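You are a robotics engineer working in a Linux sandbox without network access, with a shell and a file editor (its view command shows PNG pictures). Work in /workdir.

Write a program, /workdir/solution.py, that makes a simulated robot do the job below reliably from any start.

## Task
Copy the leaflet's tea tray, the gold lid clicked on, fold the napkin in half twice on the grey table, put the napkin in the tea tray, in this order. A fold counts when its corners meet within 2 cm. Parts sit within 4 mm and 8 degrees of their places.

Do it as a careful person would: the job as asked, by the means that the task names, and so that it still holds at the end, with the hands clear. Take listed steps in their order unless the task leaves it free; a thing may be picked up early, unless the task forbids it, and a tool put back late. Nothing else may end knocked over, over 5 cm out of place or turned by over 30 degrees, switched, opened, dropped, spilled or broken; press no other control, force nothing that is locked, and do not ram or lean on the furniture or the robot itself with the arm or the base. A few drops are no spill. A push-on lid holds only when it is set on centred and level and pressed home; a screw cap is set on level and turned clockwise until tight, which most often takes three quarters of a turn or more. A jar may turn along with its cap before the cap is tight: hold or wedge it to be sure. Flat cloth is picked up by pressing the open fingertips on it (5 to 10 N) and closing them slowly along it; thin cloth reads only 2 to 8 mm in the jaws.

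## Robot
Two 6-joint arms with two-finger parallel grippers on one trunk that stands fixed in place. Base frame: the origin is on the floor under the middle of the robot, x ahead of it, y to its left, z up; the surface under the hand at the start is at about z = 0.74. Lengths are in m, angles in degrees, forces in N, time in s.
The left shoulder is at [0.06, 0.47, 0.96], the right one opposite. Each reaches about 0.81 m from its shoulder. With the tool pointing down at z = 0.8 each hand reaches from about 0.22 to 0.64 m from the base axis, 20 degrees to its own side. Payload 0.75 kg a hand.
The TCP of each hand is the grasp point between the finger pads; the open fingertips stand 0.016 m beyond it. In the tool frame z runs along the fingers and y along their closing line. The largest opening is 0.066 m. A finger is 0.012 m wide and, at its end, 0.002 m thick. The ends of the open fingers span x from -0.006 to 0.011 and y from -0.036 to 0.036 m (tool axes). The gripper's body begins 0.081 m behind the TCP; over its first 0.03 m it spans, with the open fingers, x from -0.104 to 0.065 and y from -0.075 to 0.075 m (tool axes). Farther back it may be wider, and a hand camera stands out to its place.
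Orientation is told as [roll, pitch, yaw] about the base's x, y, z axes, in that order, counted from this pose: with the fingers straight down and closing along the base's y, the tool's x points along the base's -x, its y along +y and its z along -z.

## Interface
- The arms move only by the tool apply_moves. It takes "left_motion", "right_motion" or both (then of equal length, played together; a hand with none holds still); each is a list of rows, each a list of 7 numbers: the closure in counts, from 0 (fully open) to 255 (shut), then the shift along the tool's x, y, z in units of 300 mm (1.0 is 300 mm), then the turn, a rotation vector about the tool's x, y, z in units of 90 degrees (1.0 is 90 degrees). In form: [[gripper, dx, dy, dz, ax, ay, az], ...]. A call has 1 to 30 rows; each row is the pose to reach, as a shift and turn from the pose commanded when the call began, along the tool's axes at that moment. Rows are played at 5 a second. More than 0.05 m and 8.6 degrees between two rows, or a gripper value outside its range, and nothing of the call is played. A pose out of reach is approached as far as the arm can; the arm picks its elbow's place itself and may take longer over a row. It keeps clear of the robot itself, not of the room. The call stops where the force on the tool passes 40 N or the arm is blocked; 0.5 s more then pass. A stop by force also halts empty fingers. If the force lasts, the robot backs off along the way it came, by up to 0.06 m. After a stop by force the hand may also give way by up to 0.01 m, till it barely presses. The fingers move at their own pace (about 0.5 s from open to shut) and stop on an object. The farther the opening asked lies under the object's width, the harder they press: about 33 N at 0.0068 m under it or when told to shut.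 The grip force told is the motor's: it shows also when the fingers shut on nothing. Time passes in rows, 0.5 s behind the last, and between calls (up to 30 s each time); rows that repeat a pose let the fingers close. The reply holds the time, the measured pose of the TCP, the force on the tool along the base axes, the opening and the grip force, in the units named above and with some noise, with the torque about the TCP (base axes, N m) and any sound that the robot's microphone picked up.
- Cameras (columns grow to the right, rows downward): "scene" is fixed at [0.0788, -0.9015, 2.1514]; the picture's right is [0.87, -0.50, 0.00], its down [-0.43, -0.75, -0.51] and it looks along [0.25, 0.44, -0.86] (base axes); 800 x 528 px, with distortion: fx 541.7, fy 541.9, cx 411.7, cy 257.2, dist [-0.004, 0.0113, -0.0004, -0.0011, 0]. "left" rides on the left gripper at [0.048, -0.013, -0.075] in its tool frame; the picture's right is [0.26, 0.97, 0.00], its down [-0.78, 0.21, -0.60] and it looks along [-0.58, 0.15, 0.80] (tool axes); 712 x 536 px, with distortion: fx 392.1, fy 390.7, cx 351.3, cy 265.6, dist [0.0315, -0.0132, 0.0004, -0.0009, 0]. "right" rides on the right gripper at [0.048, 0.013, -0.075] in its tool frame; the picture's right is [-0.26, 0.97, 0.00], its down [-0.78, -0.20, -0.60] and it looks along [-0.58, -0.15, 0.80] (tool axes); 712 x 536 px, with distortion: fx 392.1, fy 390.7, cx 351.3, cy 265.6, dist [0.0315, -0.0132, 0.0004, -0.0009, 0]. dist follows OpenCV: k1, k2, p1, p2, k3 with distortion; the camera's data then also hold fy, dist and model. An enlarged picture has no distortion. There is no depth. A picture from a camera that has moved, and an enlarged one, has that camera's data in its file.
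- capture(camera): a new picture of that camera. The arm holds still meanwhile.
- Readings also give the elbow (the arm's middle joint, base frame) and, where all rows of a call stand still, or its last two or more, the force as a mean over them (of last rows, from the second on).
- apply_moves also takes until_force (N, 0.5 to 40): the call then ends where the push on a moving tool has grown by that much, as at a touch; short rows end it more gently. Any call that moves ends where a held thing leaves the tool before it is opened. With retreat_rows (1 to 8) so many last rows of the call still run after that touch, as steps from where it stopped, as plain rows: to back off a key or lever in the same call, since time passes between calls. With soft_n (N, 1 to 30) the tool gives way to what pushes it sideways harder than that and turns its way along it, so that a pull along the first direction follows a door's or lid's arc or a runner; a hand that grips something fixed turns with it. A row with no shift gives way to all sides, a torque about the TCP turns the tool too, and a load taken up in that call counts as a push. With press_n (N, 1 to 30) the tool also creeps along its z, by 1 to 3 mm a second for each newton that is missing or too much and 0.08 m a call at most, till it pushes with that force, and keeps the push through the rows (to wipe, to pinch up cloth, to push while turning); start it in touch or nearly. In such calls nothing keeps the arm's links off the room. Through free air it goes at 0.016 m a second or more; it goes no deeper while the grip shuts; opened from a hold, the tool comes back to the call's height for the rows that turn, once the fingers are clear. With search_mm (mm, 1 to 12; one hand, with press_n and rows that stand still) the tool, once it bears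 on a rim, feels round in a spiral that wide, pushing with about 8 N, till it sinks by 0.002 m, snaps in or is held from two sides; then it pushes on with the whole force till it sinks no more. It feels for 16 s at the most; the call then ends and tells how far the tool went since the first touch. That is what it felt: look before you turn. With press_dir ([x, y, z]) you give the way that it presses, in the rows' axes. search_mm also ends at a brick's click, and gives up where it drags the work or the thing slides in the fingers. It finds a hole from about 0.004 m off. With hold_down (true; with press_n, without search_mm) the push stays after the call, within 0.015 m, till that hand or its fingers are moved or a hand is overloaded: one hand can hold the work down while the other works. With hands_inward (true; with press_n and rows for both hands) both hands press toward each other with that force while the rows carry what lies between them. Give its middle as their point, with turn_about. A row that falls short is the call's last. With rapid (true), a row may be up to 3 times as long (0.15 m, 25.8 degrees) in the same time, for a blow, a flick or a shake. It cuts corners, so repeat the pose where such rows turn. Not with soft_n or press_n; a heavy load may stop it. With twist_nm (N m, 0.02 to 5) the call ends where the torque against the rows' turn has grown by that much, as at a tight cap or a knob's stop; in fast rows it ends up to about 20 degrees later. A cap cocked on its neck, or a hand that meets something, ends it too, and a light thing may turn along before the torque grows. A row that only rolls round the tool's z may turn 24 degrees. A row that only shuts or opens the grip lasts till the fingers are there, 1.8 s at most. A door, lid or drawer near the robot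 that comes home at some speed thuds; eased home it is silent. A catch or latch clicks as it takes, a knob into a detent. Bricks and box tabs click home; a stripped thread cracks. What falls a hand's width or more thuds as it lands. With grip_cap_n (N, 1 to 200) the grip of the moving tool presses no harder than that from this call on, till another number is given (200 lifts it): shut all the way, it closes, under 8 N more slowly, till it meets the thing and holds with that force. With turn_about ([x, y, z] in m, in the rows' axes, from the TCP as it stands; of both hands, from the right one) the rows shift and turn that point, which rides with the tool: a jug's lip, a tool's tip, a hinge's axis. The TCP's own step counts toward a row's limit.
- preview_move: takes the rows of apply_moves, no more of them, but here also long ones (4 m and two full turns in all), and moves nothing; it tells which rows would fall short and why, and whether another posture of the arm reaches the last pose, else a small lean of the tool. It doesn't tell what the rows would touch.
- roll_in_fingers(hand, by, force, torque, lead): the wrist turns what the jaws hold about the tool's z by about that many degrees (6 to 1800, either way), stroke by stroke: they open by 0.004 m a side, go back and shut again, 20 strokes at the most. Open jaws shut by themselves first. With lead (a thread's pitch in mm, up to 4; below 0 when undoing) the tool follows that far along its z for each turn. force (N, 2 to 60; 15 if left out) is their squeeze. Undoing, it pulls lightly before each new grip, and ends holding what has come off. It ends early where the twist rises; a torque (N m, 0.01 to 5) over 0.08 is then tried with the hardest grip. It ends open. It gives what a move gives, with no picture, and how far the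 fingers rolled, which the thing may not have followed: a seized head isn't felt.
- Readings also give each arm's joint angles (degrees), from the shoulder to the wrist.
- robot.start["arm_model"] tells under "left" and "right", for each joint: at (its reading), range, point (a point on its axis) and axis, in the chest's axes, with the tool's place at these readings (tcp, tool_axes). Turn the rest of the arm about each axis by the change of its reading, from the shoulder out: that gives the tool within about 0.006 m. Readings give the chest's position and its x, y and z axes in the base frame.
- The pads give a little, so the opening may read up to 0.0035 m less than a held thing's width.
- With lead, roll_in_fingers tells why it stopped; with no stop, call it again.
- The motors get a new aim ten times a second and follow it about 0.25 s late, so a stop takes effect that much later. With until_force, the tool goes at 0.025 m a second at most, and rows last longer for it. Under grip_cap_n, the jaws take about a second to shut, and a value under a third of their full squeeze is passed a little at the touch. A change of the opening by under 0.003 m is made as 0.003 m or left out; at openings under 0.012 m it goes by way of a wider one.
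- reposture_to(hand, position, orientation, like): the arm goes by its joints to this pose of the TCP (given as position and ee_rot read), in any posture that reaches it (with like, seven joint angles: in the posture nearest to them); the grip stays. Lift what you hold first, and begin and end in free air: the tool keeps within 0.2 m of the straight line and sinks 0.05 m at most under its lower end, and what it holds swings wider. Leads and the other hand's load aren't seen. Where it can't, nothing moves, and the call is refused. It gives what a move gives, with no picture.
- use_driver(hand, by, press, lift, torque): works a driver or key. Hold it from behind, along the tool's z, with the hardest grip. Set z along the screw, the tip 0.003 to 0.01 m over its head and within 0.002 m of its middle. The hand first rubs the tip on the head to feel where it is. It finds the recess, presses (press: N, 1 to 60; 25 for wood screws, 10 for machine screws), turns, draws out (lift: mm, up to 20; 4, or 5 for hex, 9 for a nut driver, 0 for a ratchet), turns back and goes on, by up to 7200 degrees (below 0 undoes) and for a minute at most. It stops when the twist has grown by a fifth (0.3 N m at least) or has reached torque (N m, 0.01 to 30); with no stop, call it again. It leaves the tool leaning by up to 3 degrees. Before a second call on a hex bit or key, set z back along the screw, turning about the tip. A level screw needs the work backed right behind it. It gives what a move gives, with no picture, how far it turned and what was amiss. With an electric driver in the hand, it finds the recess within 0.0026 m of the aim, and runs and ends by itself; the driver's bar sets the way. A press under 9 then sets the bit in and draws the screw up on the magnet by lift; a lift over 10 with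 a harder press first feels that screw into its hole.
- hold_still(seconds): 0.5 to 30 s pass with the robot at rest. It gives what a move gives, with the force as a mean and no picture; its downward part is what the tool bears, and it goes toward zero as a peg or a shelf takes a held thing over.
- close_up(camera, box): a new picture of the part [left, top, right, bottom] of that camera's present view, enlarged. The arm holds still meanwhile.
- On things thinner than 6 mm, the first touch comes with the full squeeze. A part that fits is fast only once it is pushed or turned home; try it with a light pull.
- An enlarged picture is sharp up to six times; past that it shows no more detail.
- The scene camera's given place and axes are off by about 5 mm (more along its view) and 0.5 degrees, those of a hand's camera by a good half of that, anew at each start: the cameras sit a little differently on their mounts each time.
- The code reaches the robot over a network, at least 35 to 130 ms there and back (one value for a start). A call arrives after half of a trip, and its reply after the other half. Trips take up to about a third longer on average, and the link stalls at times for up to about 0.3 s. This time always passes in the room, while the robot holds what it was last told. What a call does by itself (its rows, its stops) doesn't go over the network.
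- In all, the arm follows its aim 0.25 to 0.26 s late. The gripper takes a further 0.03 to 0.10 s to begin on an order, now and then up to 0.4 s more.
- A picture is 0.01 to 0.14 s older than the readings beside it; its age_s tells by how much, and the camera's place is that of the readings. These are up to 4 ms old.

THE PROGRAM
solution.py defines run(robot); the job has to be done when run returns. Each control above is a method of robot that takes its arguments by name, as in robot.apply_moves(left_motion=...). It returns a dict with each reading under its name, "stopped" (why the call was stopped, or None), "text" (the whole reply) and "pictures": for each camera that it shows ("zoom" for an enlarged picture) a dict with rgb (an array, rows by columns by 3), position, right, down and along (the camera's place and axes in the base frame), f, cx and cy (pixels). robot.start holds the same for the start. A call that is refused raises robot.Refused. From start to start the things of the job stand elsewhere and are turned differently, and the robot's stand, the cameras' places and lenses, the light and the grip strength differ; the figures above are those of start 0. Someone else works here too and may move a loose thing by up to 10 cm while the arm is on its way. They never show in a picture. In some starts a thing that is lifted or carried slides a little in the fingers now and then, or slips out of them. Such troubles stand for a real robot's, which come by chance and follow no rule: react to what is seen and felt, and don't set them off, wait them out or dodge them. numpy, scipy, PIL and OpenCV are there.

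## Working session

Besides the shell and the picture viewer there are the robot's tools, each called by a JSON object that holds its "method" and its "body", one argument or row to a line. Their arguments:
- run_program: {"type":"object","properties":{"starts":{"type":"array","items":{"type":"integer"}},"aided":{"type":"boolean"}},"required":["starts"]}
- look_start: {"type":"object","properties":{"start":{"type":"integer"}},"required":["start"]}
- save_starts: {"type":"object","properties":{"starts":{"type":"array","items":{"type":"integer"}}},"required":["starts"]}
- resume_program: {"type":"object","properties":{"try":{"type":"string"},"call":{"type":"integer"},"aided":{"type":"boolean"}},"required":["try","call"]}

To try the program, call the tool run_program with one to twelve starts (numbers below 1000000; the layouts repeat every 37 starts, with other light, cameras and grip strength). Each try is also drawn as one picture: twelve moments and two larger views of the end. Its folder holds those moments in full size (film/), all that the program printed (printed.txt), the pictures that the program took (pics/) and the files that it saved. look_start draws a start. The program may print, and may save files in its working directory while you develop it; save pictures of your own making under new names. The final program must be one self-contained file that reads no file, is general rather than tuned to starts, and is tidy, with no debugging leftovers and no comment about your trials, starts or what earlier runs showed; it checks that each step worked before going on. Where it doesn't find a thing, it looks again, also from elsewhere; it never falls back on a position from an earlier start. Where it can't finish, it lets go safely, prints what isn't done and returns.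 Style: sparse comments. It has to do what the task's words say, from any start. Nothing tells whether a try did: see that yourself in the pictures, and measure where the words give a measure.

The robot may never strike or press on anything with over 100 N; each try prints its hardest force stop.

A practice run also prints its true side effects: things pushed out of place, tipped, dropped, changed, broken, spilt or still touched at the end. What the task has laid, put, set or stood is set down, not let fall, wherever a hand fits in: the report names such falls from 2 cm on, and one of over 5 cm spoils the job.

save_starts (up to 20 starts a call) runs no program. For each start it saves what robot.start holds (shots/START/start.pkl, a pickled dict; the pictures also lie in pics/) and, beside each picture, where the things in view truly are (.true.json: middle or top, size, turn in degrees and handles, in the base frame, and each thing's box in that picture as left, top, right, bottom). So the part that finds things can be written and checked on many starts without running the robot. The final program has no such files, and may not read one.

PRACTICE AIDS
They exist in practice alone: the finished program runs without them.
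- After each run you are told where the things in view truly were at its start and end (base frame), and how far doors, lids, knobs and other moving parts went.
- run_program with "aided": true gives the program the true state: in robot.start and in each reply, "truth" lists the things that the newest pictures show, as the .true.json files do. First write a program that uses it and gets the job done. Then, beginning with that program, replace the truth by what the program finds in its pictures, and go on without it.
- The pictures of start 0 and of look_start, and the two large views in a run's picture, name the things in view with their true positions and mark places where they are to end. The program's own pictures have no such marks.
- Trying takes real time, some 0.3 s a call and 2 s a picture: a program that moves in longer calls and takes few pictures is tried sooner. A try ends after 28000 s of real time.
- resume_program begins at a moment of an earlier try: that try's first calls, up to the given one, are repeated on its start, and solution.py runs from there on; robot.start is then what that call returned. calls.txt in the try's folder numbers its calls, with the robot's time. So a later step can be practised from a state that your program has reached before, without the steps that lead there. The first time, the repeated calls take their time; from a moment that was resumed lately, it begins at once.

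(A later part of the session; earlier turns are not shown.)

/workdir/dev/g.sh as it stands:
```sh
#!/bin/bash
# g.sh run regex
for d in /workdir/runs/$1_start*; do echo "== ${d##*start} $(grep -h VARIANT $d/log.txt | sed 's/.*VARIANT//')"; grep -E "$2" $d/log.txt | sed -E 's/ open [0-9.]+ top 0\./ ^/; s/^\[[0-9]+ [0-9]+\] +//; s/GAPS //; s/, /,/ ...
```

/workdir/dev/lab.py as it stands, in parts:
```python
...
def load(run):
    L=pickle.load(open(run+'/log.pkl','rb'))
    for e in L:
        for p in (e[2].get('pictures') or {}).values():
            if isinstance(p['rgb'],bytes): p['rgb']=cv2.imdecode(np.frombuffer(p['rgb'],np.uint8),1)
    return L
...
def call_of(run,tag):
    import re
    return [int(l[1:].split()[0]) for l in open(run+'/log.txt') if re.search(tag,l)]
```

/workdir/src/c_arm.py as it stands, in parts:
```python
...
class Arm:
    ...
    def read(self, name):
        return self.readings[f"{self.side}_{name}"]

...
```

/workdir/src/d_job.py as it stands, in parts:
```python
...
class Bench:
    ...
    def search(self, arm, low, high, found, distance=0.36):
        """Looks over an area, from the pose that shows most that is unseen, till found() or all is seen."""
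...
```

{"method": "run_program", "body": {
  "starts": [12,49,86,123,160,197,234,271,308,345,382,419],
  "aided": true
}}

```text
start 12: the program ran to its end; ended at 237 s after 124 calls; force stops 0; side effects: none; picture: runs/052_start12/film.png
truly, at the start (base frame, m): small tea cup middle [0.302, 0.528, 0.767], turned -171.0 degrees; small tea cup middle [0.642, 0.343, 0.767], turned 64.0 degrees; honey pot middle [0.728, 0.306, 0.777], turned -121.0 degrees; honey pot lid middle [0.284, 0.393, 0.754], turned 155.0 degrees; tea caddy middle [0.428, 0.483, 0.773], turned 168.0 degrees; tea strainer middle [0.464, 0.576, 0.754], turned -94.0 degrees; caddy lid middle [0.5, 0.399, 0.748], turned -68.0 degrees; napkin middle [0.458, 0.088, 0.74], its own corners [[0.283, 0.267, 0.741], [0.283, -0.077, 0.741], [0.624, -0.084, 0.741], [0.625, 0.26, 0.741]], 100% lying open; grey table top [0.585, 0.06, 0.74], turned -90.0 degrees; tea tray top [0.396, -0.285, 0.746], turned -90.0 degrees; tea tray middle [0.44, -0.285, 0.749], turned -90.0 degrees
truly, at the end (base frame, m): small tea cup middle [0.302, 0.528, 0.767], turned -171.0 degrees; small tea cup middle [0.642, 0.343, 0.767], turned 64.0 degrees; honey pot middle [0.728, 0.306, 0.777], turned -121.0 degrees; honey pot lid middle [0.284, 0.393, 0.754], turned 155.0 degrees; tea caddy middle [0.428, 0.483, 0.773], turned 168.0 degrees; tea strainer middle [0.464, 0.576, 0.754], turned -94.0 degrees; caddy lid middle [0.5, 0.399, 0.748], turned -68.0 degrees; napkin middle [0.395, -0.226, 0.751], its own corners [[0.295, -0.161, 0.747], [0.321, -0.154, 0.747], [0.307, -0.145, 0.747], [0.318, -0.144, 0.748]], 26% lying open; grey table top [0.585, 0.06, 0.74], turned -90.0 degrees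; tea tray top [0.396, -0.285, 0.746], turned -90.0 degrees; tea tray middle [0.44, -0.285, 0.749], turned -90.0 degrees; tea tray leaflet middle [0.783, -0.22, 0.873], turned -79.0 degrees

start 49: the program ran to its end; ended at 234 s after 122 calls; force stops 0; side effects: none; picture: runs/052_start49/film.png
truly, at the start (base frame, m): small tea cup middle [0.302, 0.528, 0.767], turned -171.0 degrees; small tea cup middle [0.642, 0.343, 0.767], turned 64.0 degrees; honey pot middle [0.728, 0.306, 0.777], turned -121.0 degrees; honey pot lid middle [0.284, 0.393, 0.754], turned 155.0 degrees; tea caddy middle [0.428, 0.483, 0.773], turned 168.0 degrees; tea strainer middle [0.464, 0.576, 0.754], turned -94.0 degrees; caddy lid middle [0.5, 0.399, 0.748], turned -68.0 degrees; napkin middle [0.458, 0.088, 0.74], its own corners [[0.283, 0.267, 0.741], [0.283, -0.077, 0.741], [0.624, -0.084, 0.741], [0.625, 0.26, 0.741]], 100% lying open; grey table top [0.585, 0.06, 0.74], turned -90.0 degrees; tea tray top [0.396, -0.285, 0.746], turned -90.0 degrees; tea tray middle [0.44, -0.285, 0.749], turned -90.0 degrees
truly, at the end (base frame, m): small tea cup middle [0.302, 0.528, 0.767], turned -171.0 degrees; small tea cup middle [0.642, 0.343, 0.767], turned 64.0 degrees; honey pot middle [0.728, 0.306, 0.777], turned -121.0 degrees; honey pot lid middle [0.284, 0.393, 0.754], turned 155.0 degrees; tea caddy middle [0.428, 0.483, 0.773], turned 168.0 degrees; tea strainer middle [0.464, 0.576, 0.754], turned -94.0 degrees; caddy lid middle [0.5, 0.399, 0.748], turned -68.0 degrees; napkin middle [0.396, -0.223, 0.751], its own corners [[0.307, -0.146, 0.762], [0.318, -0.143, 0.747], [0.327, -0.143, 0.746], [0.333, -0.143, 0.748]], 27% lying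 open; grey table top [0.585, 0.06, 0.74], turned -90.0 degrees; tea tray top [0.396, -0.285, 0.746], turned -90.0 degrees; tea tray middle [0.44, -0.285, 0.749], turned -90.0 degrees; tea tray leaflet middle [0.783, -0.22, 0.873], turned -79.0 degrees

start 86: the program ran to its end; ended at 246 s after 122 calls; force stops 0; side effects: none; picture: runs/052_start86/film.png
truly, at the start (base frame, m): small tea cup middle [0.302, 0.528, 0.767], turned -171.0 degrees; small tea cup middle [0.642, 0.343, 0.767], turned 64.0 degrees; honey pot middle [0.728, 0.306, 0.777], turned -121.0 degrees; honey pot lid middle [0.284, 0.393, 0.754], turned 155.0 degrees; tea caddy middle [0.428, 0.484, 0.773], turned 168.0 degrees; tea strainer middle [0.464, 0.576, 0.754], turned -94.0 degrees; caddy lid middle [0.5, 0.4, 0.748], turned -68.0 degrees; napkin middle [0.458, 0.088, 0.74], its own corners [[0.283, 0.267, 0.741], [0.283, -0.076, 0.741], [0.624, -0.083, 0.741], [0.624, 0.26, 0.741]], 100% lying open; grey table top [0.585, 0.06, 0.74], turned -90.0 degrees; tea tray top [0.397, -0.285, 0.746], turned -90.0 degrees; tea tray middle [0.44, -0.285, 0.749], turned -90.0 degrees
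truly, at the end (base frame, m): small tea cup middle [0.302, 0.528, 0.767], turned -171.0 degrees; small tea cup middle [0.642, 0.343, 0.767], turned 64.0 degrees; honey pot middle [0.728, 0.306, 0.777], turned -121.0 degrees; honey pot lid middle [0.284, 0.393, 0.754], turned 155.0 degrees; tea caddy middle [0.428, 0.484, 0.773], turned 168.0 degrees; tea strainer middle [0.464, 0.576, 0.754], turned -94.0 degrees; caddy lid middle [0.5, 0.4, 0.748], turned -68.0 degrees; napkin middle [0.397, -0.23, 0.75], its own corners [[0.302, -0.157, 0.749], [0.32, -0.157, 0.747], [0.322, -0.149, 0.747], [0.313, -0.148, 0.747]], 28% lying open; grey table top [0.585, 0.06, 0.74], turned -90.0 degrees; tea tray top [0.396, -0.285, 0.746], turned -90.0 degrees; tea tray middle [0.44, -0.285, 0.749], turned -90.0 degrees; tea tray leaflet middle [0.783, -0.22, 0.873], turned -79.0 degrees

start 123: the program ran to its end; ended at 215 s after 112 calls; force stops 0; side effects: none; picture: runs/052_start123/film.png
truly, at the start (base frame, m): small tea cup middle [0.302, 0.528, 0.767], turned -171.0 degrees; small tea cup middle [0.642, 0.343, 0.767], turned 64.0 degrees; honey pot middle [0.728, 0.306, 0.777], turned -121.0 degrees; honey pot lid middle [0.284, 0.393, 0.754], turned 155.0 degrees; tea caddy middle [0.428, 0.483, 0.773], turned 168.0 degrees; tea strainer middle [0.464, 0.576, 0.754], turned -94.0 degrees; caddy lid middle [0.5, 0.399, 0.748], turned -68.0 degrees; napkin middle [0.458, 0.088, 0.74], its own corners [[0.283, 0.267, 0.741], [0.283, -0.077, 0.741], [0.624, -0.084, 0.741], [0.625, 0.26, 0.741]], 100% lying open; grey table top [0.585, 0.06, 0.74], turned -90.0 degrees; tea tray top [0.396, -0.285, 0.746], turned -90.0 degrees;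 tea tray middle [0.44, -0.285, 0.749], turned -90.0 degrees
truly, at the end (base frame, m): small tea cup middle [0.302, 0.528, 0.767], turned -171.0 degrees; small tea cup middle [0.642, 0.343, 0.767], turned 64.0 degrees; honey pot middle [0.728, 0.306, 0.777], turned -121.0 degrees; honey pot lid middle [0.284, 0.393, 0.754], turned 155.0 degrees; tea caddy middle [0.428, 0.483, 0.773], turned 168.0 degrees; tea strainer middle [0.464, 0.576, 0.754], turned -94.0 degrees; caddy lid middle [0.5, 0.399, 0.748], turned -68.0 degrees; napkin middle [0.396, -0.227, 0.75], its own corners [[0.305, -0.152, 0.75], [0.304, -0.167, 0.747], [0.32, -0.144, 0.747], [0.309, -0.147, 0.747]], 27% lying open; grey table top [0.585, 0.06, 0.74], turned -90.0 degrees; tea tray top [0.396, -0.285, 0.746], turned -90.0 degrees; tea tray middle [0.44, -0.285, 0.749], turned -90.0 degrees

start 160: the program ran to its end; ended at 241 s after 122 calls; force stops 0; side effects: none; picture: runs/052_start160/film.png
truly, at the start (base frame, m): small tea cup middle [0.302, 0.528, 0.767], turned -171.0 degrees; small tea cup middle [0.642, 0.343, 0.767], turned 64.0 degrees; honey pot middle [0.728, 0.306, 0.777], turned -121.0 degrees; honey pot lid middle [0.284, 0.393, 0.754], turned 155.0 degrees; tea caddy middle [0.428, 0.484, 0.773], turned 168.0 degrees; tea strainer middle [0.464, 0.576, 0.754], turned -94.0 degrees; caddy lid middle [0.5, 0.4, 0.748], turned -68.0 degrees; napkin middle [0.458, 0.088, 0.74], its own corners [[0.283, 0.267, 0.741], [0.283, -0.076, 0.741], [0.624, -0.083, 0.741], [0.624, 0.26, 0.741]], 100% lying open; grey table top [0.585, 0.06, 0.74], turned -90.0 degrees; tea tray top [0.397, -0.285, 0.746], turned -90.0 degrees; tea tray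 middle [0.44, -0.285, 0.749], turned -90.0 degrees
truly, at the end (base frame, m): small tea cup middle [0.302, 0.528, 0.767], turned -171.0 degrees; small tea cup middle [0.642, 0.343, 0.767], turned 64.0 degrees; honey pot middle [0.728, 0.306, 0.777], turned -121.0 degrees; honey pot lid middle [0.284, 0.393, 0.754], turned 155.0 degrees; tea caddy middle [0.428, 0.484, 0.773], turned 168.0 degrees; tea strainer middle [0.464, 0.576, 0.754], turned -94.0 degrees; caddy lid middle [0.5, 0.4, 0.748], turned -68.0 degrees; napkin middle [0.401, -0.224, 0.75], its own corners [[0.297, -0.156, 0.754], [0.327, -0.152, 0.747], [0.331, -0.143, 0.746], [0.328, -0.142, 0.747]], 28% lying open; grey table top [0.585, 0.06, 0.74], turned -90.0 degrees; tea tray top [0.396, -0.285, 0.746], turned -90.0 degrees; tea tray middle [0.44, -0.285, 0.749], turned -90.0 degrees

start 197: the program ran to its end; ended at 303 s after 162 calls; force stops 0; side effects: none; picture: runs/052_start197/film.png
truly, at the start (base frame, m): small tea cup middle [0.302, 0.528, 0.767], turned -171.0 degrees; small tea cup middle [0.642, 0.343, 0.767], turned 64.0 degrees; honey pot middle [0.728, 0.306, 0.777], turned -121.0 degrees; honey pot lid middle [0.284, 0.393, 0.754], turned 155.0 degrees; tea caddy middle [0.428, 0.484, 0.773], turned 168.0 degrees; tea strainer middle [0.464, 0.576, 0.754], turned -94.0 degrees; caddy lid middle [0.5, 0.4, 0.748], turned -68.0 degrees; napkin middle [0.458, 0.088, 0.74], its own corners [[0.283, 0.267, 0.741], [0.283, -0.076, 0.741], [0.624, -0.083, 0.741], [0.624, 0.26, 0.741]], 100% lying open; grey table top [0.585, 0.06, 0.74], turned -90.0 degrees; tea tray top [0.397, -0.285, 0.746], turned -90.0 degrees; tea tray middle [0.44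, -0.285, 0.749], turned -90.0 degrees
truly, at the end (base frame, m): small tea cup middle [0.302, 0.528, 0.767], turned -171.0 degrees; small tea cup middle [0.642, 0.343, 0.767], turned 64.0 degrees; honey pot middle [0.728, 0.306, 0.777], turned -121.0 degrees; honey pot lid middle [0.284, 0.393, 0.754], turned 155.0 degrees; tea caddy middle [0.428, 0.484, 0.773], turned 168.0 degrees; tea strainer middle [0.464, 0.576, 0.754], turned -94.0 degrees; caddy lid middle [0.5, 0.4, 0.748], turned -68.0 degrees; napkin middle [0.401, -0.224, 0.75], its own corners [[0.302, -0.154, 0.758], [0.324, -0.152, 0.747], [0.331, -0.143, 0.747], [0.329, -0.142, 0.747]], 28% lying open; grey table top [0.585, 0.06, 0.74], turned -90.0 degrees; tea tray top [0.396, -0.285, 0.746], turned -90.0 degrees; tea tray middle [0.44, -0.285, 0.749], turned -90.0 degrees
the napkin is not where it was
the napkin is not where it was

start 234: the program ran to its end; ended at 210 s after 113 calls; force stops 0; side effects: none; picture: runs/052_start234/film.png
truly, at the start (base frame, m): small tea cup middle [0.302, 0.528, 0.767], turned -171.0 degrees; small tea cup middle [0.642, 0.343, 0.767], turned 64.0 degrees; honey pot middle [0.728, 0.306, 0.777], turned -121.0 degrees; honey pot lid middle [0.284, 0.393, 0.754], turned 155.0 degrees; tea caddy middle [0.428, 0.483, 0.773], turned 168.0 degrees; tea strainer middle [0.464, 0.576, 0.754], turned -94.0 degrees; caddy lid middle [0.5, 0.399, 0.748], turned -68.0 degrees; napkin middle [0.458, 0.088, 0.74], its own corners [[0.283, 0.267, 0.741], [0.283, -0.077, 0.741], [0.624, -0.084, 0.741], [0.625, 0.26, 0.741]], 100% lying open; grey table top [0.585, 0.06, 0.74], turned -90.0 degrees; tea tray top [0.396, -0.285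, 0.746], turned -90.0 degrees; tea tray middle [0.44, -0.285, 0.749], turned -90.0 degrees
truly, at the end (base frame, m): small tea cup middle [0.302, 0.528, 0.767], turned -171.0 degrees; small tea cup middle [0.642, 0.343, 0.767], turned 64.0 degrees; honey pot middle [0.728, 0.306, 0.777], turned -121.0 degrees; honey pot lid middle [0.284, 0.393, 0.754], turned 155.0 degrees; tea caddy middle [0.428, 0.483, 0.773], turned 168.0 degrees; caddy lid middle [0.5, 0.399, 0.748], turned -68.0 degrees; napkin middle [0.402, -0.223, 0.75], its own corners [[0.297, -0.158, 0.753], [0.327, -0.151, 0.747], [0.329, -0.143, 0.746], [0.321, -0.143, 0.747]], 28% lying open; grey table top [0.585, 0.06, 0.74], turned -90.0 degrees; tea tray top [0.396, -0.285, 0.746], turned -90.0 degrees; tea tray middle [0.44, -0.285, 0.749], turned -90.0 degrees

start 271: the program ran to its end; ended at 233 s after 117 calls; force stops 0; side effects: none; picture: runs/052_start271/film.png
truly, at the start (base frame, m): small tea cup middle [0.302, 0.528, 0.767], turned -171.0 degrees; small tea cup middle [0.642, 0.343, 0.767], turned 64.0 degrees; honey pot middle [0.728, 0.306, 0.777], turned -121.0 degrees; honey pot lid middle [0.284, 0.393, 0.754], turned 155.0 degrees; tea caddy middle [0.428, 0.483, 0.773], turned 168.0 degrees; tea strainer middle [0.464, 0.576, 0.754], turned -94.0 degrees; caddy lid middle [0.5, 0.399, 0.748], turned -68.0 degrees; napkin middle [0.458, 0.088, 0.74], its own corners [[0.283, 0.267, 0.741], [0.283, -0.077, 0.741], [0.624, -0.084, 0.741], [0.625, 0.26, 0.741]], 100% lying open; grey table top [0.585, 0.06, 0.74], turned -90.0 degrees; tea tray top [0.396, -0.285, 0.746], turned -90.0 degrees; tea tray middle [0.44, -0.285, 0.749],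 turned -90.0 degrees
truly, at the end (base frame, m): small tea cup middle [0.302, 0.528, 0.767], turned -171.0 degrees; small tea cup middle [0.642, 0.343, 0.767], turned 64.0 degrees; honey pot middle [0.728, 0.306, 0.777], turned -121.0 degrees; honey pot lid middle [0.284, 0.393, 0.754], turned 155.0 degrees; tea caddy middle [0.428, 0.483, 0.773], turned 168.0 degrees; tea strainer middle [0.464, 0.576, 0.754], turned -94.0 degrees; caddy lid middle [0.5, 0.399, 0.748], turned -68.0 degrees; napkin middle [0.389, 0.054, 0.743], its own corners [[0.29, 0.129, 0.741], [0.304, 0.121, 0.741], [0.31, 0.132, 0.741], [0.308, 0.135, 0.742]], 27% lying open; grey table top [0.585, 0.06, 0.74], turned -90.0 degrees; tea tray top [0.396, -0.285, 0.746], turned -90.0 degrees; tea tray middle [0.44, -0.285, 0.749], turned -90.0 degrees; tea tray leaflet middle [0.783, -0.22, 0.873], turned -79.0 degrees
t):
  File "solution.py", line 1805, in run
    try: main(rec)
         ~~~~^^^^^
  File "solution.py", line 1847, in main
    N.fold_once(); N.fold_again(); N.put_in_tray()
                                   ~~~~~~~~~~~~~^^
  File "solution.py", line 1714, in put_in_tray
    self.square_up()
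    ~~~~~~~~~~~~~~^^
  File "solution.py", line 1733, in square_up
    arm, rim = self.right, self.see_in_tray()
                           ~~~~~~~~~~~~~~~~^^
  File "solution.py", line 1726, in see_in_tray
    raise GiveUp("the napkin is not in the tray")
<run_path>.GiveUp: the napkin is not in the tray

start 308: the program ran to its end; ended at 223 s after 114 calls; force stops 0; side effects: none; picture: runs/052_start308/film.png
truly, at the start (base frame, m): small tea cup middle [0.302, 0.528, 0.767], turned -171.0 degrees; small tea cup middle [0.642, 0.343, 0.767], turned 64.0 degrees; honey pot middle [0.728, 0.306, 0.777], turned -121.0 degrees; tea caddy middle [0.428, 0.483, 0.773], turned 168.0 degrees; tea strainer middle [0.464, 0.576, 0.754], turned -94.0 degrees; caddy lid middle [0.5, 0.399, 0.748], turned -68.0 degrees; napkin middle [0.458, 0.088, 0.74], its own corners [[0.283, 0.267, 0.741], [0.283, -0.077, 0.741], [0.624, -0.084, 0.741], [0.625, 0.26, 0.741]], 100% lying open; grey table top [0.585, 0.06, 0.74], turned -90.0 degrees; tea tray top [0.396, -0.285, 0.746], turned -90.0 degrees
truly, at the end (base frame, m): small tea cup middle [0.302, 0.528, 0.767], turned -171.0 degrees; small tea cup middle [0.642, 0.343, 0.767], turned 64.0 degrees; honey pot middle [0.728, 0.306, 0.777], turned -121.0 degrees; honey pot lid middle [0.284, 0.393, 0.754], turned 155.0 degrees; tea caddy middle [0.428, 0.483, 0.773], turned 168.0 degrees; tea strainer middle [0.464, 0.576, 0.754], turned -94.0 degrees; caddy lid middle [0.5, 0.399, 0.748], turned -68.0 degrees; napkin middle [0.399, -0.223, 0.749], its own corners [[0.299, -0.152, 0.76], [0.315, -0.152, 0.747], [0.328, -0.143, 0.746], [0.325, -0.143, 0.747]], 27% lying open; grey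 table top [0.585, 0.06, 0.74], turned -90.0 degrees; tea tray top [0.396, -0.285, 0.746], turned -90.0 degrees; tea tray middle [0.44, -0.285, 0.749], turned -90.0 degrees

start 345: the program ran to its end; ended at 330 s after 167 calls; force stops 0; side effects: none; picture: runs/052_start345/film.png
truly, at the start (base frame, m): small tea cup middle [0.302, 0.528, 0.767], turned -171.0 degrees; small tea cup middle [0.642, 0.343, 0.767], turned 64.0 degrees; honey pot middle [0.728, 0.306, 0.777], turned -121.0 degrees; honey pot lid middle [0.284, 0.393, 0.754], turned 155.0 degrees; tea caddy middle [0.428, 0.483, 0.773], turned 168.0 degrees; tea strainer middle [0.464, 0.576, 0.754], turned -94.0 degrees; caddy lid middle [0.5, 0.399, 0.748], turned -68.0 degrees; napkin middle [0.458, 0.088, 0.74], its own corners [[0.283, 0.267, 0.741], [0.283, -0.077, 0.741], [0.624, -0.084, 0.741], [0.625, 0.26, 0.741]], 100% lying open; grey table top [0.585, 0.06, 0.74], turned -90.0 degrees; tea tray top [0.396, -0.285, 0.746], turned -90.0 degrees
truly, at the end (base frame, m): small tea cup middle [0.642, 0.343, 0.767], turned 64.0 degrees; honey pot middle [0.728, 0.306, 0.777], turned -121.0 degrees; honey pot lid middle [0.284, 0.393, 0.754], turned 155.0 degrees; caddy lid middle [0.5, 0.399, 0.748], turned -68.0 degrees; napkin middle [0.399, 0.051, 0.744], its own corners [[0.302, 0.122, 0.742], [0.321, 0.121, 0.741], [0.324, 0.132, 0.741], [0.313, 0.13, 0.741]], 29% lying open; grey table top [0.585, 0.06, 0.74], turned -90.0 degrees; tea tray top [0.396, -0.285, 0.746], turned -90.0 degrees; tea tray middle [0.44, -0.285, 0.749], turned -90.0 degrees; tea tray leaflet middle [0.783, -0.22, 0.873], turned -79.0 degrees
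the folded napkin was not caught
the folded napkin was not caught
the folded napkin was not caught
n
    N.fold_once(); N.fold_again(); N.put_in_tray()
                                   ~~~~~~~~~~~~~^^
  File "solution.py", line 1699, in put_in_tray
    attempt(self.pinch_square)
    ~~~~~~~^^^^^^^^^^^^^^^^^^^
  File "solution.py", line 1339, in attempt
    return step()
  File "solution.py", line 1692, in pinch_square
    self.undo_pinch(forces, "the folded napkin was not caught", opening, Y)
    ~~~~~~~~~~~~~~~^^^^^^^^^^^^^^^^^^^^^^^^^^^^^^^^^^^^^^^^^^^^^^^^^^^^^^^^
  File "solution.py", line 1510, in undo_pinch
    raise Trouble(why)
<run_path>.Trouble: the folded napkin was not caught

start 382: the program ran to its end; ended at 218 s after 116 calls; force stops 0; side effects: none; picture: runs/052_start382/film.png
truly, at the start (base frame, m): small tea cup middle [0.302, 0.528, 0.767], turned -171.0 degrees; small tea cup middle [0.642, 0.343, 0.767], turned 64.0 degrees; honey pot middle [0.728, 0.306, 0.777], turned -121.0 degrees; honey pot lid middle [0.284, 0.393, 0.754], turned 155.0 degrees; tea caddy middle [0.428, 0.483, 0.773], turned 168.0 degrees; tea strainer middle [0.464, 0.576, 0.754], turned -94.0 degrees; caddy lid middle [0.5, 0.399, 0.748], turned -68.0 degrees; napkin middle [0.458, 0.088, 0.74], its own corners [[0.283, 0.267, 0.741], [0.283, -0.077, 0.741], [0.624, -0.084, 0.741], [0.625, 0.26, 0.741]], 100% lying open; grey table top [0.585, 0.06, 0.74], turned -90.0 degrees; tea tray top [0.396, -0.285, 0.746], turned -90.0 degrees; tea tray middle [0.44, -0.285, 0.749], turned -90.0 degrees
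truly, at the end (base frame, m): small tea cup middle [0.302, 0.528, 0.767], turned -171.0 degrees; small tea cup middle [0.642, 0.343, 0.767], turned 64.0 degrees; honey pot middle [0.728, 0.306, 0.777], turned -121.0 degrees; honey pot lid middle [0.284, 0.393, 0.754], turned 155.0 degrees; tea caddy middle [0.428, 0.483, 0.773], turned 168.0 degrees; tea strainer middle [0.464, 0.576, 0.754], turned -94.0 degrees; caddy lid middle [0.5, 0.399, 0.748], turned -68.0 degrees; napkin middle [0.403, -0.229, 0.752], its own corners [[0.303, -0.175, 0.747], [0.323, -0.153, 0.747], [0.318, -0.144, 0.747], [0.335, -0.143, 0.748]], 26% lying open; grey table top [0.585, 0.06, 0.74], turned -90.0 degrees; tea tray top [0.396, -0.285, 0.746], turned -90.0 degrees; tea tray middle [0.44, -0.285, 0.749], turned -90.0 degrees

start 419: the program ran to its end; ended at 223 s after 114 calls; force stops 0; side effects: none; picture: runs/052_start419/film.png
truly, at the start (base frame, m): small tea cup middle [0.302, 0.528, 0.767], turned -171.0 degrees; small tea cup middle [0.642, 0.343, 0.767], turned 64.0 degrees; honey pot middle [0.728, 0.306, 0.777], turned -121.0 degrees; honey pot lid middle [0.284, 0.393, 0.754], turned 155.0 degrees; tea caddy middle [0.428, 0.483, 0.773], turned 168.0 degrees; tea strainer middle [0.464, 0.576, 0.754], turned -94.0 degrees; caddy lid middle [0.5, 0.399, 0.748], turned -68.0 degrees; napkin middle [0.458, 0.088, 0.74], its own corners [[0.283, 0.267, 0.741], [0.283, -0.077, 0.741], [0.624, -0.084, 0.741], [0.625, 0.26, 0.741]], 100% lying open; grey table top [0.585, 0.06, 0.74], turned -90.0 degrees; tea tray top [0.396, -0.285, 0.746], turned -90.0 degrees; tea tray middle [0.44, -0.285, 0.749], turned -90.0 degrees
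truly, at the end (base frame, m): small tea cup middle [0.302, 0.528, 0.767], turned -171.0 degrees; small tea cup middle [0.642, 0.343, 0.767], turned 64.0 degrees; honey pot middle [0.728, 0.306, 0.777], turned -121.0 degrees; honey pot lid middle [0.284, 0.393, 0.754], turned 155.0 degrees; tea caddy middle [0.428, 0.483, 0.773], turned 168.0 degrees; tea strainer middle [0.464, 0.576, 0.754], turned -94.0 degrees; caddy lid middle [0.5, 0.399, 0.748], turned -68.0 degrees; napkin middle [0.395, -0.223, 0.75], its own corners [[0.3, -0.153, 0.749], [0.331, -0.143, 0.746], [0.324, -0.143, 0.747], [0.31, -0.143, 0.747]], 27% lying open; grey table top [0.585, 0.06, 0.74], turned -90.0 degrees; tea tray top [0.396, -0.285, 0.746], turned -90.0 degrees; tea tray middle [0.44, -0.285, 0.749], turned -90.0 degrees; tea tray leaflet middle [0.783, -0.22, 0.873], turned -79.0 degrees
```

```bash
cd /workdir; dev/g.sh 052 "1 laid|FOLD|inset|notch|hang0|2 laid|2 down|PINCH 3|3 pinched|3 lifted|3 laid|IN TRAY|Trace|Error" 100
```

```text
== 12  (7, 5, 10, 0, 12)
1 laid [[3,-8,-1],[9,-8,0],[-8,-344,-1],[-2,-344,0]] S 352 top 0.756
FOLD 1 [[4,-8,-1],[9,-8,0],[-10,-344,-1],[-5,-344,0]] S 352 top 0.755
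inset [4.8 5.2]
notch [ 3.  3. -6. -6. -6. -6. -6.] [0.0055,0.002] [[0.9,-0.1],[1.7,3]]
2 hang0 [[11,0,1],[-3,2,-6],[-5,-25,5],[-19,-23,-2]] S 29 top 0.947
2 laid [[9,-6,-1],[-13,11,0],[9,-14,-2],[-13,3,-1]] S 17 top 0.774
2 down [[8,-7,-1],[-12,11,0],[8,-16,-2],[-12,2,-1]] S 18 top 0.764
FOLD 2 [[9,-7,-1],[-14,10,0],[11,-16,-2],[-12,1,-1]] S 19 top 0.765
PINCH 3 0.0014
3 pinched [[10,-3,-1],[-14,10,1],[12,-13,-3],[-12,0,-1]] S 17 top 0.782
3 lifted [[17,8,-1],[-15,10,0],[20,-2,-2],[-12,0,-1]] S 20 top 0.786
3 laid [[19,18,-12],[-14,7,0],[22,9,-13],[-11,-2,-1]] S 28 top 0.783
IN TRAY [[19,18,-11],[-14,8,0],[22,9,-12],[-11,-1,-1]] S 28 top 0.78
IN TRAY [[23,17,1],[-14,9,0],[26,7,0],[-11,-1,-1]] S 28 top 0.78
== 123  (11, 5, 25, 40, 18)
1 laid [[5,-9,0],[5,-8,0],[-9,-344,0],[-9,-343,0]] S 352 top 0.755
FOLD 1 [[5,-8,0],[5,-8,0],[-8,-344,0],[-8,-344,0]] S 352 top 0.754
inset [5.6 6.8]
notch [ 4.  5.  4. -6. -6. -6. -6.] [0.0077,0.0057] [[1.2,-2.4],[2.6,1.7]]
2 hang0 [[-5,-2,6],[17,7,-21],[-14,-44,21],[8,-35,-6]] S 50 top 0.946
2 laid [[-6,-13,0],[21,28,0],[-15,-42,0],[12,-1,0]] S 44 top 0.781
2 down [[-6,-13,0],[18,22,0],[-14,-33,0],[10,2,0]] S 35 top 0.769
FOLD 2 [[-4,-12,0],[17,23,0],[-11,-33,0],[10,2,0]] S 34 top 0.773
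PINCH 3 0.002
3 pinched [[-3,-6,-1],[17,24,0],[-10,-28,-1],[10,2,0]] S 29 top 0.773
3 lifted [[-2,-2,-1],[16,24,0],[-8,-23,-1],[10,3,0]] S 28 top 0.783
3 laid [[3,6,-3],[15,23,0],[-2,-14,-3],[10,3,0]] S 27 top 0.782
IN TRAY [[4,6,-3],[15,23,0],[-1,-14,-3],[10,3,0]] S 27 top 0.781
IN TRAY [[4,5,-3],[16,23,0],[-1,-15,-3],[11,3,0]] S 28 top 0.781
== 160  (11, 7.5, 10, 0, 24)
1 laid [[4,-9,0],[7,-9,0],[-3,-344,0],[0,-344,0]] S 353 top 0.756
FOLD 1 [[5,-8,0],[8,-8,0],[-3,-344,0],[0,-344,0]] S 352 top 0.755
inset [8.4 7.2]
notch [ 7.  6.  1. -6. -6. -6.  2.] [0.0068,0.0022] [[1.5,-1.6],[2.2,2.5]]
2 hang0 [[17,-1,-4],[-4,3,-6],[22,-39,0],[1,-35,-2]] S 44 top 0.944
2 laid [[18,2,1],[2,21,0],[19,-19,0],[3,0,-1]] S 26 top 0.775
2 down [[19,1,1],[4,23,0],[17,-22,0],[2,0,-1]] S 27 top 0.769
FOLD 2 [[18,1,1],[4,23,0],[17,-23,0],[3,-1,-1]] S 28 top 0.773
PINCH 3 0.0061
3 pinched [[18,2,1],[4,23,0],[17,-21,0],[3,0,-1]] S 27 top 0.771
3 lifted [[23,15,1],[3,23,0],[23,-8,0],[3,0,-1]] S 30 top 0.783
3 laid [[30,26,1],[3,22,0],[29,4,0],[2,0,-1]] S 41 top 0.77
IN TRAY [[30,26,1],[3,22,0],[29,4,0],[2,0,-1]] S 41 top 0.771
IN TRAY [[31,14,-7],[4,9,-1],[30,4,-7],[3,-1,-1]] S 37 top 0.772
== 197  (11, 10, 25, 0, 12)
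1 laid [[3,-9,-1],[8,-8,0],[-6,-344,-1],[-1,-343,0]] S 352 top 0.755
FOLD 1 [[3,-9,-1],[7,-8,0],[-6,-344,-1],[-2,-343,0]] S 352 top 0.754
inset [10.4 11.2]
notch [ 9. 10. -6. -4.  2.  5.  7.] [0.0081,0.0043] [[0.4,-1.1],[3,2.2]]
2 hang0 [[12,-2,-4],[6,2,-11],[1,-19,6],[-5,-15,-1]] S 22 top 0.947
2 laid [[16,3,0],[7,21,0],[11,-18,0],[2,0,0]] S 22 top 0.771
2 down [[16,3,0],[8,22,0],[11,-19,-1],[3,0,-1]] S 23 top 0.766
FOLD 2 [[16,2,0],[8,22,0],[11,-19,0],[3,1,0]] S 23 top 0.77
PINCH 3 0.0065
3 pinched [[17,5,1],[8,22,0],[12,-17,0],[3,0,-1]] S 23 top 0.765
3 lifted [[23,16,1],[8,21,0],[18,-5,0],[3,0,-1]] S 30 top 0.781
3 laid [[25,23,1],[6,20,0],[21,2,0],[2,-1,-1]] S 34 top 0.771
IN TRAY [[25,23,1],[6,21,0],[21,2,0],[2,0,-1]] S 35 top 0.766
IN TRAY [[27,12,-11],[7,9,0],[22,2,-11],[2,-1,0]] S 32 top 0.765
== 234  (11, 7.5, 25, 40, 12)
1 laid [[6,-6,0],[5,-7,0],[-14,-343,0],[-15,-344,0]] S 350 top 0.754
FOLD 1 [[6,-6,0],[5,-7,0],[-14,-343,0],[-15,-344,0]] S 350 top 0.754
inset [6.8 8.8]
notch [ 4.  7.  4. -2. -6. -6. -1.] [0.0067,0.0053] [[-0,-0.4],[2.3,1.3]]
2 hang0 [[11,0,-4],[1,1,-6],[14,-34,1],[4,-33,-1]] S 36 top 0.947
2 laid [[14,4,0],[3,18,0],[18,-15,-1],[7,-1,-1]] S 23 top 0.782
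2 down [[13,4,-1],[2,16,0],[19,-12,-1],[8,0,0]] S 22 top 0.777
FOLD 2 [[15,4,-1],[2,17,0],[21,-13,-1],[8,0,0]] S 24 top 0.766
PINCH 3 0.0017
3 pinched [[19,14,0],[1,16,0],[26,-1,0],[8,1,0]] S 30 top 0.768
3 lifted [[19,15,0],[1,16,0],[26,1,0],[8,2,0]] S 31 top 0.781
3 laid [[21,22,0],[0,16,0],[28,8,0],[7,2,0]] S 36 top 0.774
IN TRAY [[22,22,0],[1,16,0],[29,8,0],[8,2,0]] S 38 top 0.771
IN TRAY [[24,15,-6],[2,8,-1],[30,7,-6],[8,0,-1]] S 36 top 0.771
== 271  (11, 12, 10, 40, 18)
1 laid [[2,-7,-1],[3,-8,0],[-8,-343,-1],[-7,-344,0]] S 351 top 0.755
FOLD 1 [[2,-8,-1],[4,-8,0],[-8,-343,-1],[-6,-343,0]] S 351 top 0.756
inset [11.2 12.4]
notch [10. 11.  6. -6. -2.  2.  5.] [0.0078,0.0048] [[0.6,-2.4],[2,3]]
2 hang0 [[13,-2,-4],[6,7,-6],[11,-28,1],[4,-19,-1]] S 30 top 0.943
2 laid [[18,4,1],[6,11,0],[14,-9,0],[2,-2,-1]] S 20 top 0.781
2 down [[18,3,1],[7,11,0],[12,-12,0],[1,-4,-1]] S 19 top 0.769
FOLD 2 [[18,3,1],[6,11,0],[13,-12,0],[1,-4,-1]] S 19 top 0.767
PINCH 3 0.0045
3 pinched [[18,5,1],[6,11,0],[14,-9,0],[2,-3,-1]] S 20 top 0.766
3 lifted [[18,6,1],[6,11,0],[14,-8,0],[2,-3,-1]] S 20 top 0.766
3 laid [[18,6,1],[6,11,0],[14,-8,0],[2,-3,-1]] S 20 top 0.766
Traceback (most recent call last):
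== 308  (16, 5, 10, 0, 18)
1 laid [[4,-8,-1],[7,-8,0],[-10,-343,-1],[-7,-343,0]] S 351 top 0.755
FOLD 1 [[4,-8,0],[7,-8,0],[-9,-344,0],[-6,-344,0]] S 352 top 0.755
inset [5.2 4.8]
notch [ 4.  3. -6. -6. -6. -6.  1.] [0.005,0.005] [[1.5,-2.9],[2.6,1.8]]
2 hang0 [[22,-1,-10],[14,7,-17],[9,-30,7],[1,-22,0]] S 36 top 0.947
2 laid [[21,8,0],[13,19,0],[12,-11,0],[4,0,0]] S 26 top 0.777
2 down [[22,7,0],[13,19,0],[12,-12,0],[3,0,0]] S 25 top 0.772
FOLD 2 [[22,7,0],[12,20,0],[13,-12,0],[3,1,0]] S 26 top 0.767
PINCH 3 0.0018
3 pinched [[23,12,0],[13,19,0],[13,-6,0],[3,1,0]] S 29 top 0.766
3 lifted [[22,12,0],[12,19,0],[13,-7,0],[3,0,0]] S 27 top 0.784
3 laid [[24,18,1],[11,19,0],[16,-1,0],[3,0,-1]] S 32 top 0.773
IN TRAY [[24,18,1],[11,19,0],[16,-1,0],[3,0,-1]] S 32 top 0.772
IN TRAY [[26,9,-13],[13,9,-1],[16,0,-13],[3,0,-1]] S 33 top 0.772
== 345  (16, 7.5, 10, 40, 12)
1 laid [[5,-8,0],[8,-9,0],[-9,-343,0],[-6,-344,0]] S 352 top 0.756
FOLD 1 [[5,-8,0],[8,-9,0],[-10,-343,0],[-7,-344,0]] S 352 top 0.756
inset [6.8 8.8]
notch [ 6.  8. -1. -6. -6. -1.  2.] [0.007,0.0067] [[2.1,-3.5],[2.8,4]]
2 hang0 [[10,-1,-6],[5,6,-8],[17,-36,0],[12,-29,-2]] S 39 top 0.947
2 laid [[9,5,0],[3,12,0],[22,-6,0],[16,1,0]] S 25 top 0.785
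2 down [[11,5,-1],[4,11,0],[18,-6,-1],[11,0,0]] S 22 top 0.78
FOLD 2 [[10,4,0],[4,11,0],[18,-7,0],[12,0,0]] S 22 top 0.771
PINCH 3 0
3 pinched [[11,6,-1],[4,11,0],[19,-4,-1],[12,1,0]] S 24 top 0.771
FOLD 2 [[11,6,-1],[4,12,0],[19,-5,-1],[12,1,0]] S 24 top 0.771
PINCH 3 0
3 pinched [[11,7,-1],[4,11,0],[19,-3,-1],[12,1,0]] S 24 top 0.771
FOLD 2 [[10,7,-1],[3,11,0],[19,-3,-1],[12,1,0]] S 23 top 0.771
PINCH 3 0
3 pinched [[10,7,-1],[3,10,0],[19,-2,-1],[12,1,0]] S 23 top 0.772
FOLD 2 [[11,7,-1],[4,11,0],[19,-2,-1],[12,2,0]] S 24 top 0.772
PINCH 3 0
3 pinched [[10,8,-1],[4,11,0],[18,-1,-1],[12,2,0]] S 24 top 0.772
FOLD 2 [[11,8,-1],[3,11,0],[19,-1,-1],[11,2,0]] S 24 top 0.772
Traceback (most recent call last):
== 382  (16, 10, 25, 40, 24)
1 laid [[7,-7,0],[4,-7,0],[-16,-343,0],[-19,-343,0]] S 350 top 0.755
FOLD 1 [[7,-7,0],[4,-7,0],[-15,-343,0],[-18,-343,0]] S 350 top 0.755
inset [10.8 11.6]
notch [ 8. 12.  4. -6. -6. -6.  1.] [0.0076,0.0045] [[0.6,0.1],[2.8,1.6]]
2 hang0 [[16,-9,-3],[-3,-2,-8],[-1,-20,2],[-20,-13,-3]] S 24 top 0.952
2 laid [[22,3,0],[-2,20,0],[6,-17,0],[-18,0,0]] S 25 top 0.783
2 down [[21,2,0],[-1,14,0],[7,-11,-1],[-15,1,-1]] S 21 top 0.768
FOLD 2 [[22,2,0],[-2,14,0],[9,-11,-1],[-15,1,-1]] S 22 top 0.764
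PINCH 3 0.002
3 pinched [[26,17,1],[-4,13,0],[14,5,0],[-16,1,-1]] S 31 top 0.786
3 lifted [[30,26,1],[-4,13,0],[18,14,0],[-16,1,-1]] S 39 top 0.799
3 laid [[31,36,1],[-5,13,0],[19,23,0],[-17,0,-1]] S 47 top 0.797
IN TRAY [[31,36,1],[-5,14,0],[19,22,0],[-17,0,-1]] S 47 top 0.79
IN TRAY [[32,32,1],[-5,9,0],[20,22,0],[-17,-1,-1]] S 45 top 0.79
== 419  (16, 7.5, 25, 0, 24)
1 laid [[7,-6,0],[4,-7,0],[-8,-343,0],[-11,-344,0]] S 350 top 0.755
FOLD 1 [[7,-7,0],[4,-7,0],[-6,-344,0],[-9,-344,0]] S 351 top 0.755
inset [8.4 9.2]
notch [ 7.  8.  3. -6. -1.  3.  5.] [0.0048,0.0022] [[2.3,-4],[3.5,3.6]]
2 hang0 [[1,-2,1],[-4,9,-1],[15,-29,2],[10,-18,0]] S 32 top 0.941
2 laid [[3,-1,0],[-17,3,0],[36,-15,0],[16,-11,0]] S 39 top 0.776
2 down [[4,-2,0],[-17,3,0],[36,-16,0],[15,-11,0]] S 39 top 0.774
FOLD 2 [[4,-2,0],[-17,4,0],[37,-16,0],[16,-10,0]] S 40 top 0.78
PINCH 3 0.0077
3 pinched [[4,-2,0],[-16,2,0],[37,-14,0],[17,-10,0]] S 39 top 0.775
3 lifted [[4,2,0],[-16,2,0],[37,-9,0],[17,-9,0]] S 38 top 0.792
3 laid [[8,15,-1],[-7,-1,0],[30,12,-1],[15,-4,0]] S 32 top 0.778
IN TRAY [[8,15,0],[-7,-1,0],[30,12,0],[15,-4,0]] S 32 top 0.775
IN TRAY [[10,10,-2],[-7,0,1],[31,10,-3],[14,0,0]] S 32 top 0.773
== 49  (7, 7.5, 25, 0, 18)
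1 laid [[4,-8,-1],[4,-8,-1],[-4,-344,0],[-4,-344,0]] S 352 top 0.755
FOLD 1 [[4,-8,-1],[4,-8,-1],[-5,-343,0],[-5,-343,0]] S 351 top 0.756
inset [5.2 6. ]
inset [6. 8.]
notch [ 6.  8. -6. -6. -6. -6.  2.] [0.0031,0.0026] [[-0.7,-0.6],[3.4,3.1]]
2 hang0 [[15,-1,-3],[9,26,-6],[0,-26,1],[-6,1,-2]] S 29 top 0.947
2 laid [[17,1,2],[10,10,0],[1,-8,0],[-6,1,-2]] S 18 top 0.772
2 down [[16,2,0],[9,11,0],[1,-9,-1],[-6,0,-1]] S 18 top 0.772
FOLD 2 [[17,3,1],[10,11,0],[2,-8,0],[-5,0,-1]] S 18 top 0.77
PINCH 3 0.0037
3 pinched [[22,9,1],[9,11,1],[7,-3,0],[-6,-1,0]] S 23 top 0.769
3 lifted [[21,9,1],[9,11,1],[7,-3,0],[-5,-1,0]] S 22 top 0.787
3 laid [[26,15,1],[9,12,1],[12,3,0],[-5,0,0]] S 30 top 0.773
IN TRAY [[26,15,1],[9,11,1],[12,3,0],[-5,-1,0]] S 30 top 0.771
IN TRAY [[26,3,-14],[9,0,-1],[11,3,-15],[-6,0,-2]] S 29 top 0.772
== 86  (7, 10, 10, 40, 24)
1 laid [[3,-9,-1],[5,-8,-1],[-8,-344,0],[-6,-343,0]] S 352 top 0.755
FOLD 1 [[3,-9,-1],[5,-8,-1],[-9,-344,0],[-7,-343,0]] S 352 top 0.756
inset [ 8.4 10. ]
notch [ 7.  8.  4. -6. -5.  0.  3.] [0.0065,0.0044] [[0.4,-1.1],[2.6,3.1]]
2 hang0 [[9,-1,-4],[0,6,-7],[20,-36,1],[11,-29,-2]] S 41 top 0.944
2 laid [[12,6,-1],[-2,12,0],[23,-8,-2],[9,-2,-1]] S 24 top 0.781
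2 down [[12,5,0],[-1,8,0],[23,-5,-1],[10,-2,-1]] S 23 top 0.777
FOLD 2 [[12,4,0],[2,8,0],[20,-6,0],[10,-2,0]] S 22 top 0.77
PINCH 3 0.0082
3 pinched [[12,5,-1],[1,8,0],[20,-5,-1],[9,-2,0]] S 21 top 0.771
3 lifted [[11,6,-1],[1,7,0],[19,-3,-1],[9,-2,0]] S 20 top 0.781
3 laid [[10,9,-2],[2,8,0],[18,0,-2],[10,-1,0]] S 21 top 0.779
IN TRAY [[10,9,-2],[2,8,0],[18,0,-2],[10,-1,0]] S 21 top 0.779
IN TRAY [[11,9,-2],[2,8,0],[18,0,-2],[9,-1,0]] S 21 top 0.779
```

```bash
cd /workdir; cat > dev/e46.py <<'E'
exec(open('/workdir/dev/lab.py').read())
import re
def own_at(L,n):
    k=None
    for e in L:
        if e[0]!='mark' and e[2]['n']<=n:
            t=[t for t in e[2].get('truth') or [] if t['name']=='napkin' and 'own_corners' in t]
            if t: k=np.array(t[0]['own_corners'])
    return k
for d in sorted(glob.glob(f'/workdir/runs/{sys.argv[1]}_start*')):
    L=pickle.load(open(d+'/log.pkl','rb')); T=open(d+'/log.txt').read()
    a,b=call_of(d,sys.argv[2])[0],call_of(d,sys.argv[3])[0]
    print(d[-6:],re.search(r'VARIANT (.*)',T)[1],((own_at(L,b)-own_at(L,a))[:,:2]*1000).round().astype(int).tolist(),re.findall(r'slide (\[\[\S+ \S+ \S+ \S+\]\])',T)[:3])
E
python dev/e46.py 052 "1 laid" "FOLD 1"
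```

```text
tart12 (7, 5, 10, 0, 12) [[8, 0], [6, 0], [6, 0], [9, 0]] ['[[6.4, 0.6], [7.0, 0.0]]', '[[5.5, 0.7], [5.1, -1.1]]', '[[1.5, 1.9], [1.9, -2.3]]']
art123 (11, 5, 25, 40, 18) [[11, -2], [12, -2], [12, -2], [11, -1]] ['[[10.7, 0.2], [10.8, -0.1]]', '[[6.0, 2.7], [6.4, -3.0]]', '[[0.8, 1.9], [2.2, -3.0]]']
art160 (11, 7.5, 10, 0, 24) [[11, -1], [11, -1], [12, 0], [12, 0]] ['[[11.0, 0.1], [11.0, 0.0]]', '[[5.4, 2.5], [7.0, -2.4]]', '[[0.4, 2.3], [1.1, -2.7]]']
art197 (11, 10, 25, 0, 12) [[11, 0], [11, 0], [10, 0], [11, 0]] ['[[11.0, -0.2], [11.2, -0.4]]', '[[5.4, 2.6], [6.7, -2.6]]', '[[2.1, 2.6], [1.8, -0.8]]']
art234 (11, 7.5, 25, 40, 12) [[12, 0], [12, 0], [12, 0], [12, 0]] ['[[10.9, 0.1], [10.9, 0.0]]', '[[6.0, 2.5], [7.5, -1.7]]', '[[1.2, 2.3], [0.9, -2.6]]']
art271 (11, 12, 10, 40, 18) [[11, 0], [11, 0], [12, 0], [11, -1]] ['[[11.1, -0.1], [11.0, -0.0]]', '[[4.7, 2.3], [6.8, -2.3]]', '[[1.1, 2.7], [0.7, -2.3]]']
art308 (16, 5, 10, 0, 18) [[16, 0], [17, -1], [17, -1], [16, 0]] ['[[15.9, 0.0], [15.9, -0.0]]', '[[6.8, 2.4], [7.6, -4.0]]', '[[1.1, 1.9], [1.2, -2.5]]']
art345 (16, 7.5, 10, 40, 12) [[17, 0], [16, 0], [16, 0], [17, 0]] ['[[16.0, 0.0], [15.9, -0.1]]', '[[5.8, 3.8], [7.3, -4.5]]', '[[0.6, 2.1], [1.4, -1.3]]']
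art382 (16, 10, 25, 40, 24) [[16, 0], [17, 0], [17, 0], [16, 0]] ['[[16.0, -0.1], [15.4, -1.1]]', '[[6.0, 3.5], [8.6, -2.8]]', '[[1.3, 2.3], [0.5, -0.3]]']
art419 (16, 7.5, 25, 0, 24) [[16, 0], [18, -1], [18, -1], [16, -1]] ['[[15.7, 0.3], [15.9, -0.2]]', '[[6.5, 3.5], [8.9, -3.5]]', '[[0.5, 1.8], [-1.0, -2.1]]']
tart49 (7, 7.5, 25, 0, 18) [[7, 0], [6, 1], [6, 1], [7, 0]] ['[[6.6, 0.4], [7.0, 0.0]]', '[[4.9, 0.9], [5.2, -1.6]]', '[[1.4, 2.1], [2.8, -2.3]]']
tart86 (7, 10, 10, 40, 24) [[8, 0], [7, 0], [7, 0], [8, 0]] ['[[7.1, 0.0], [7.2, -0.3]]', '[[4.9, 1.4], [5.1, -1.8]]', '[[2.3, 1.3], [2.7, -2.3]]']
```

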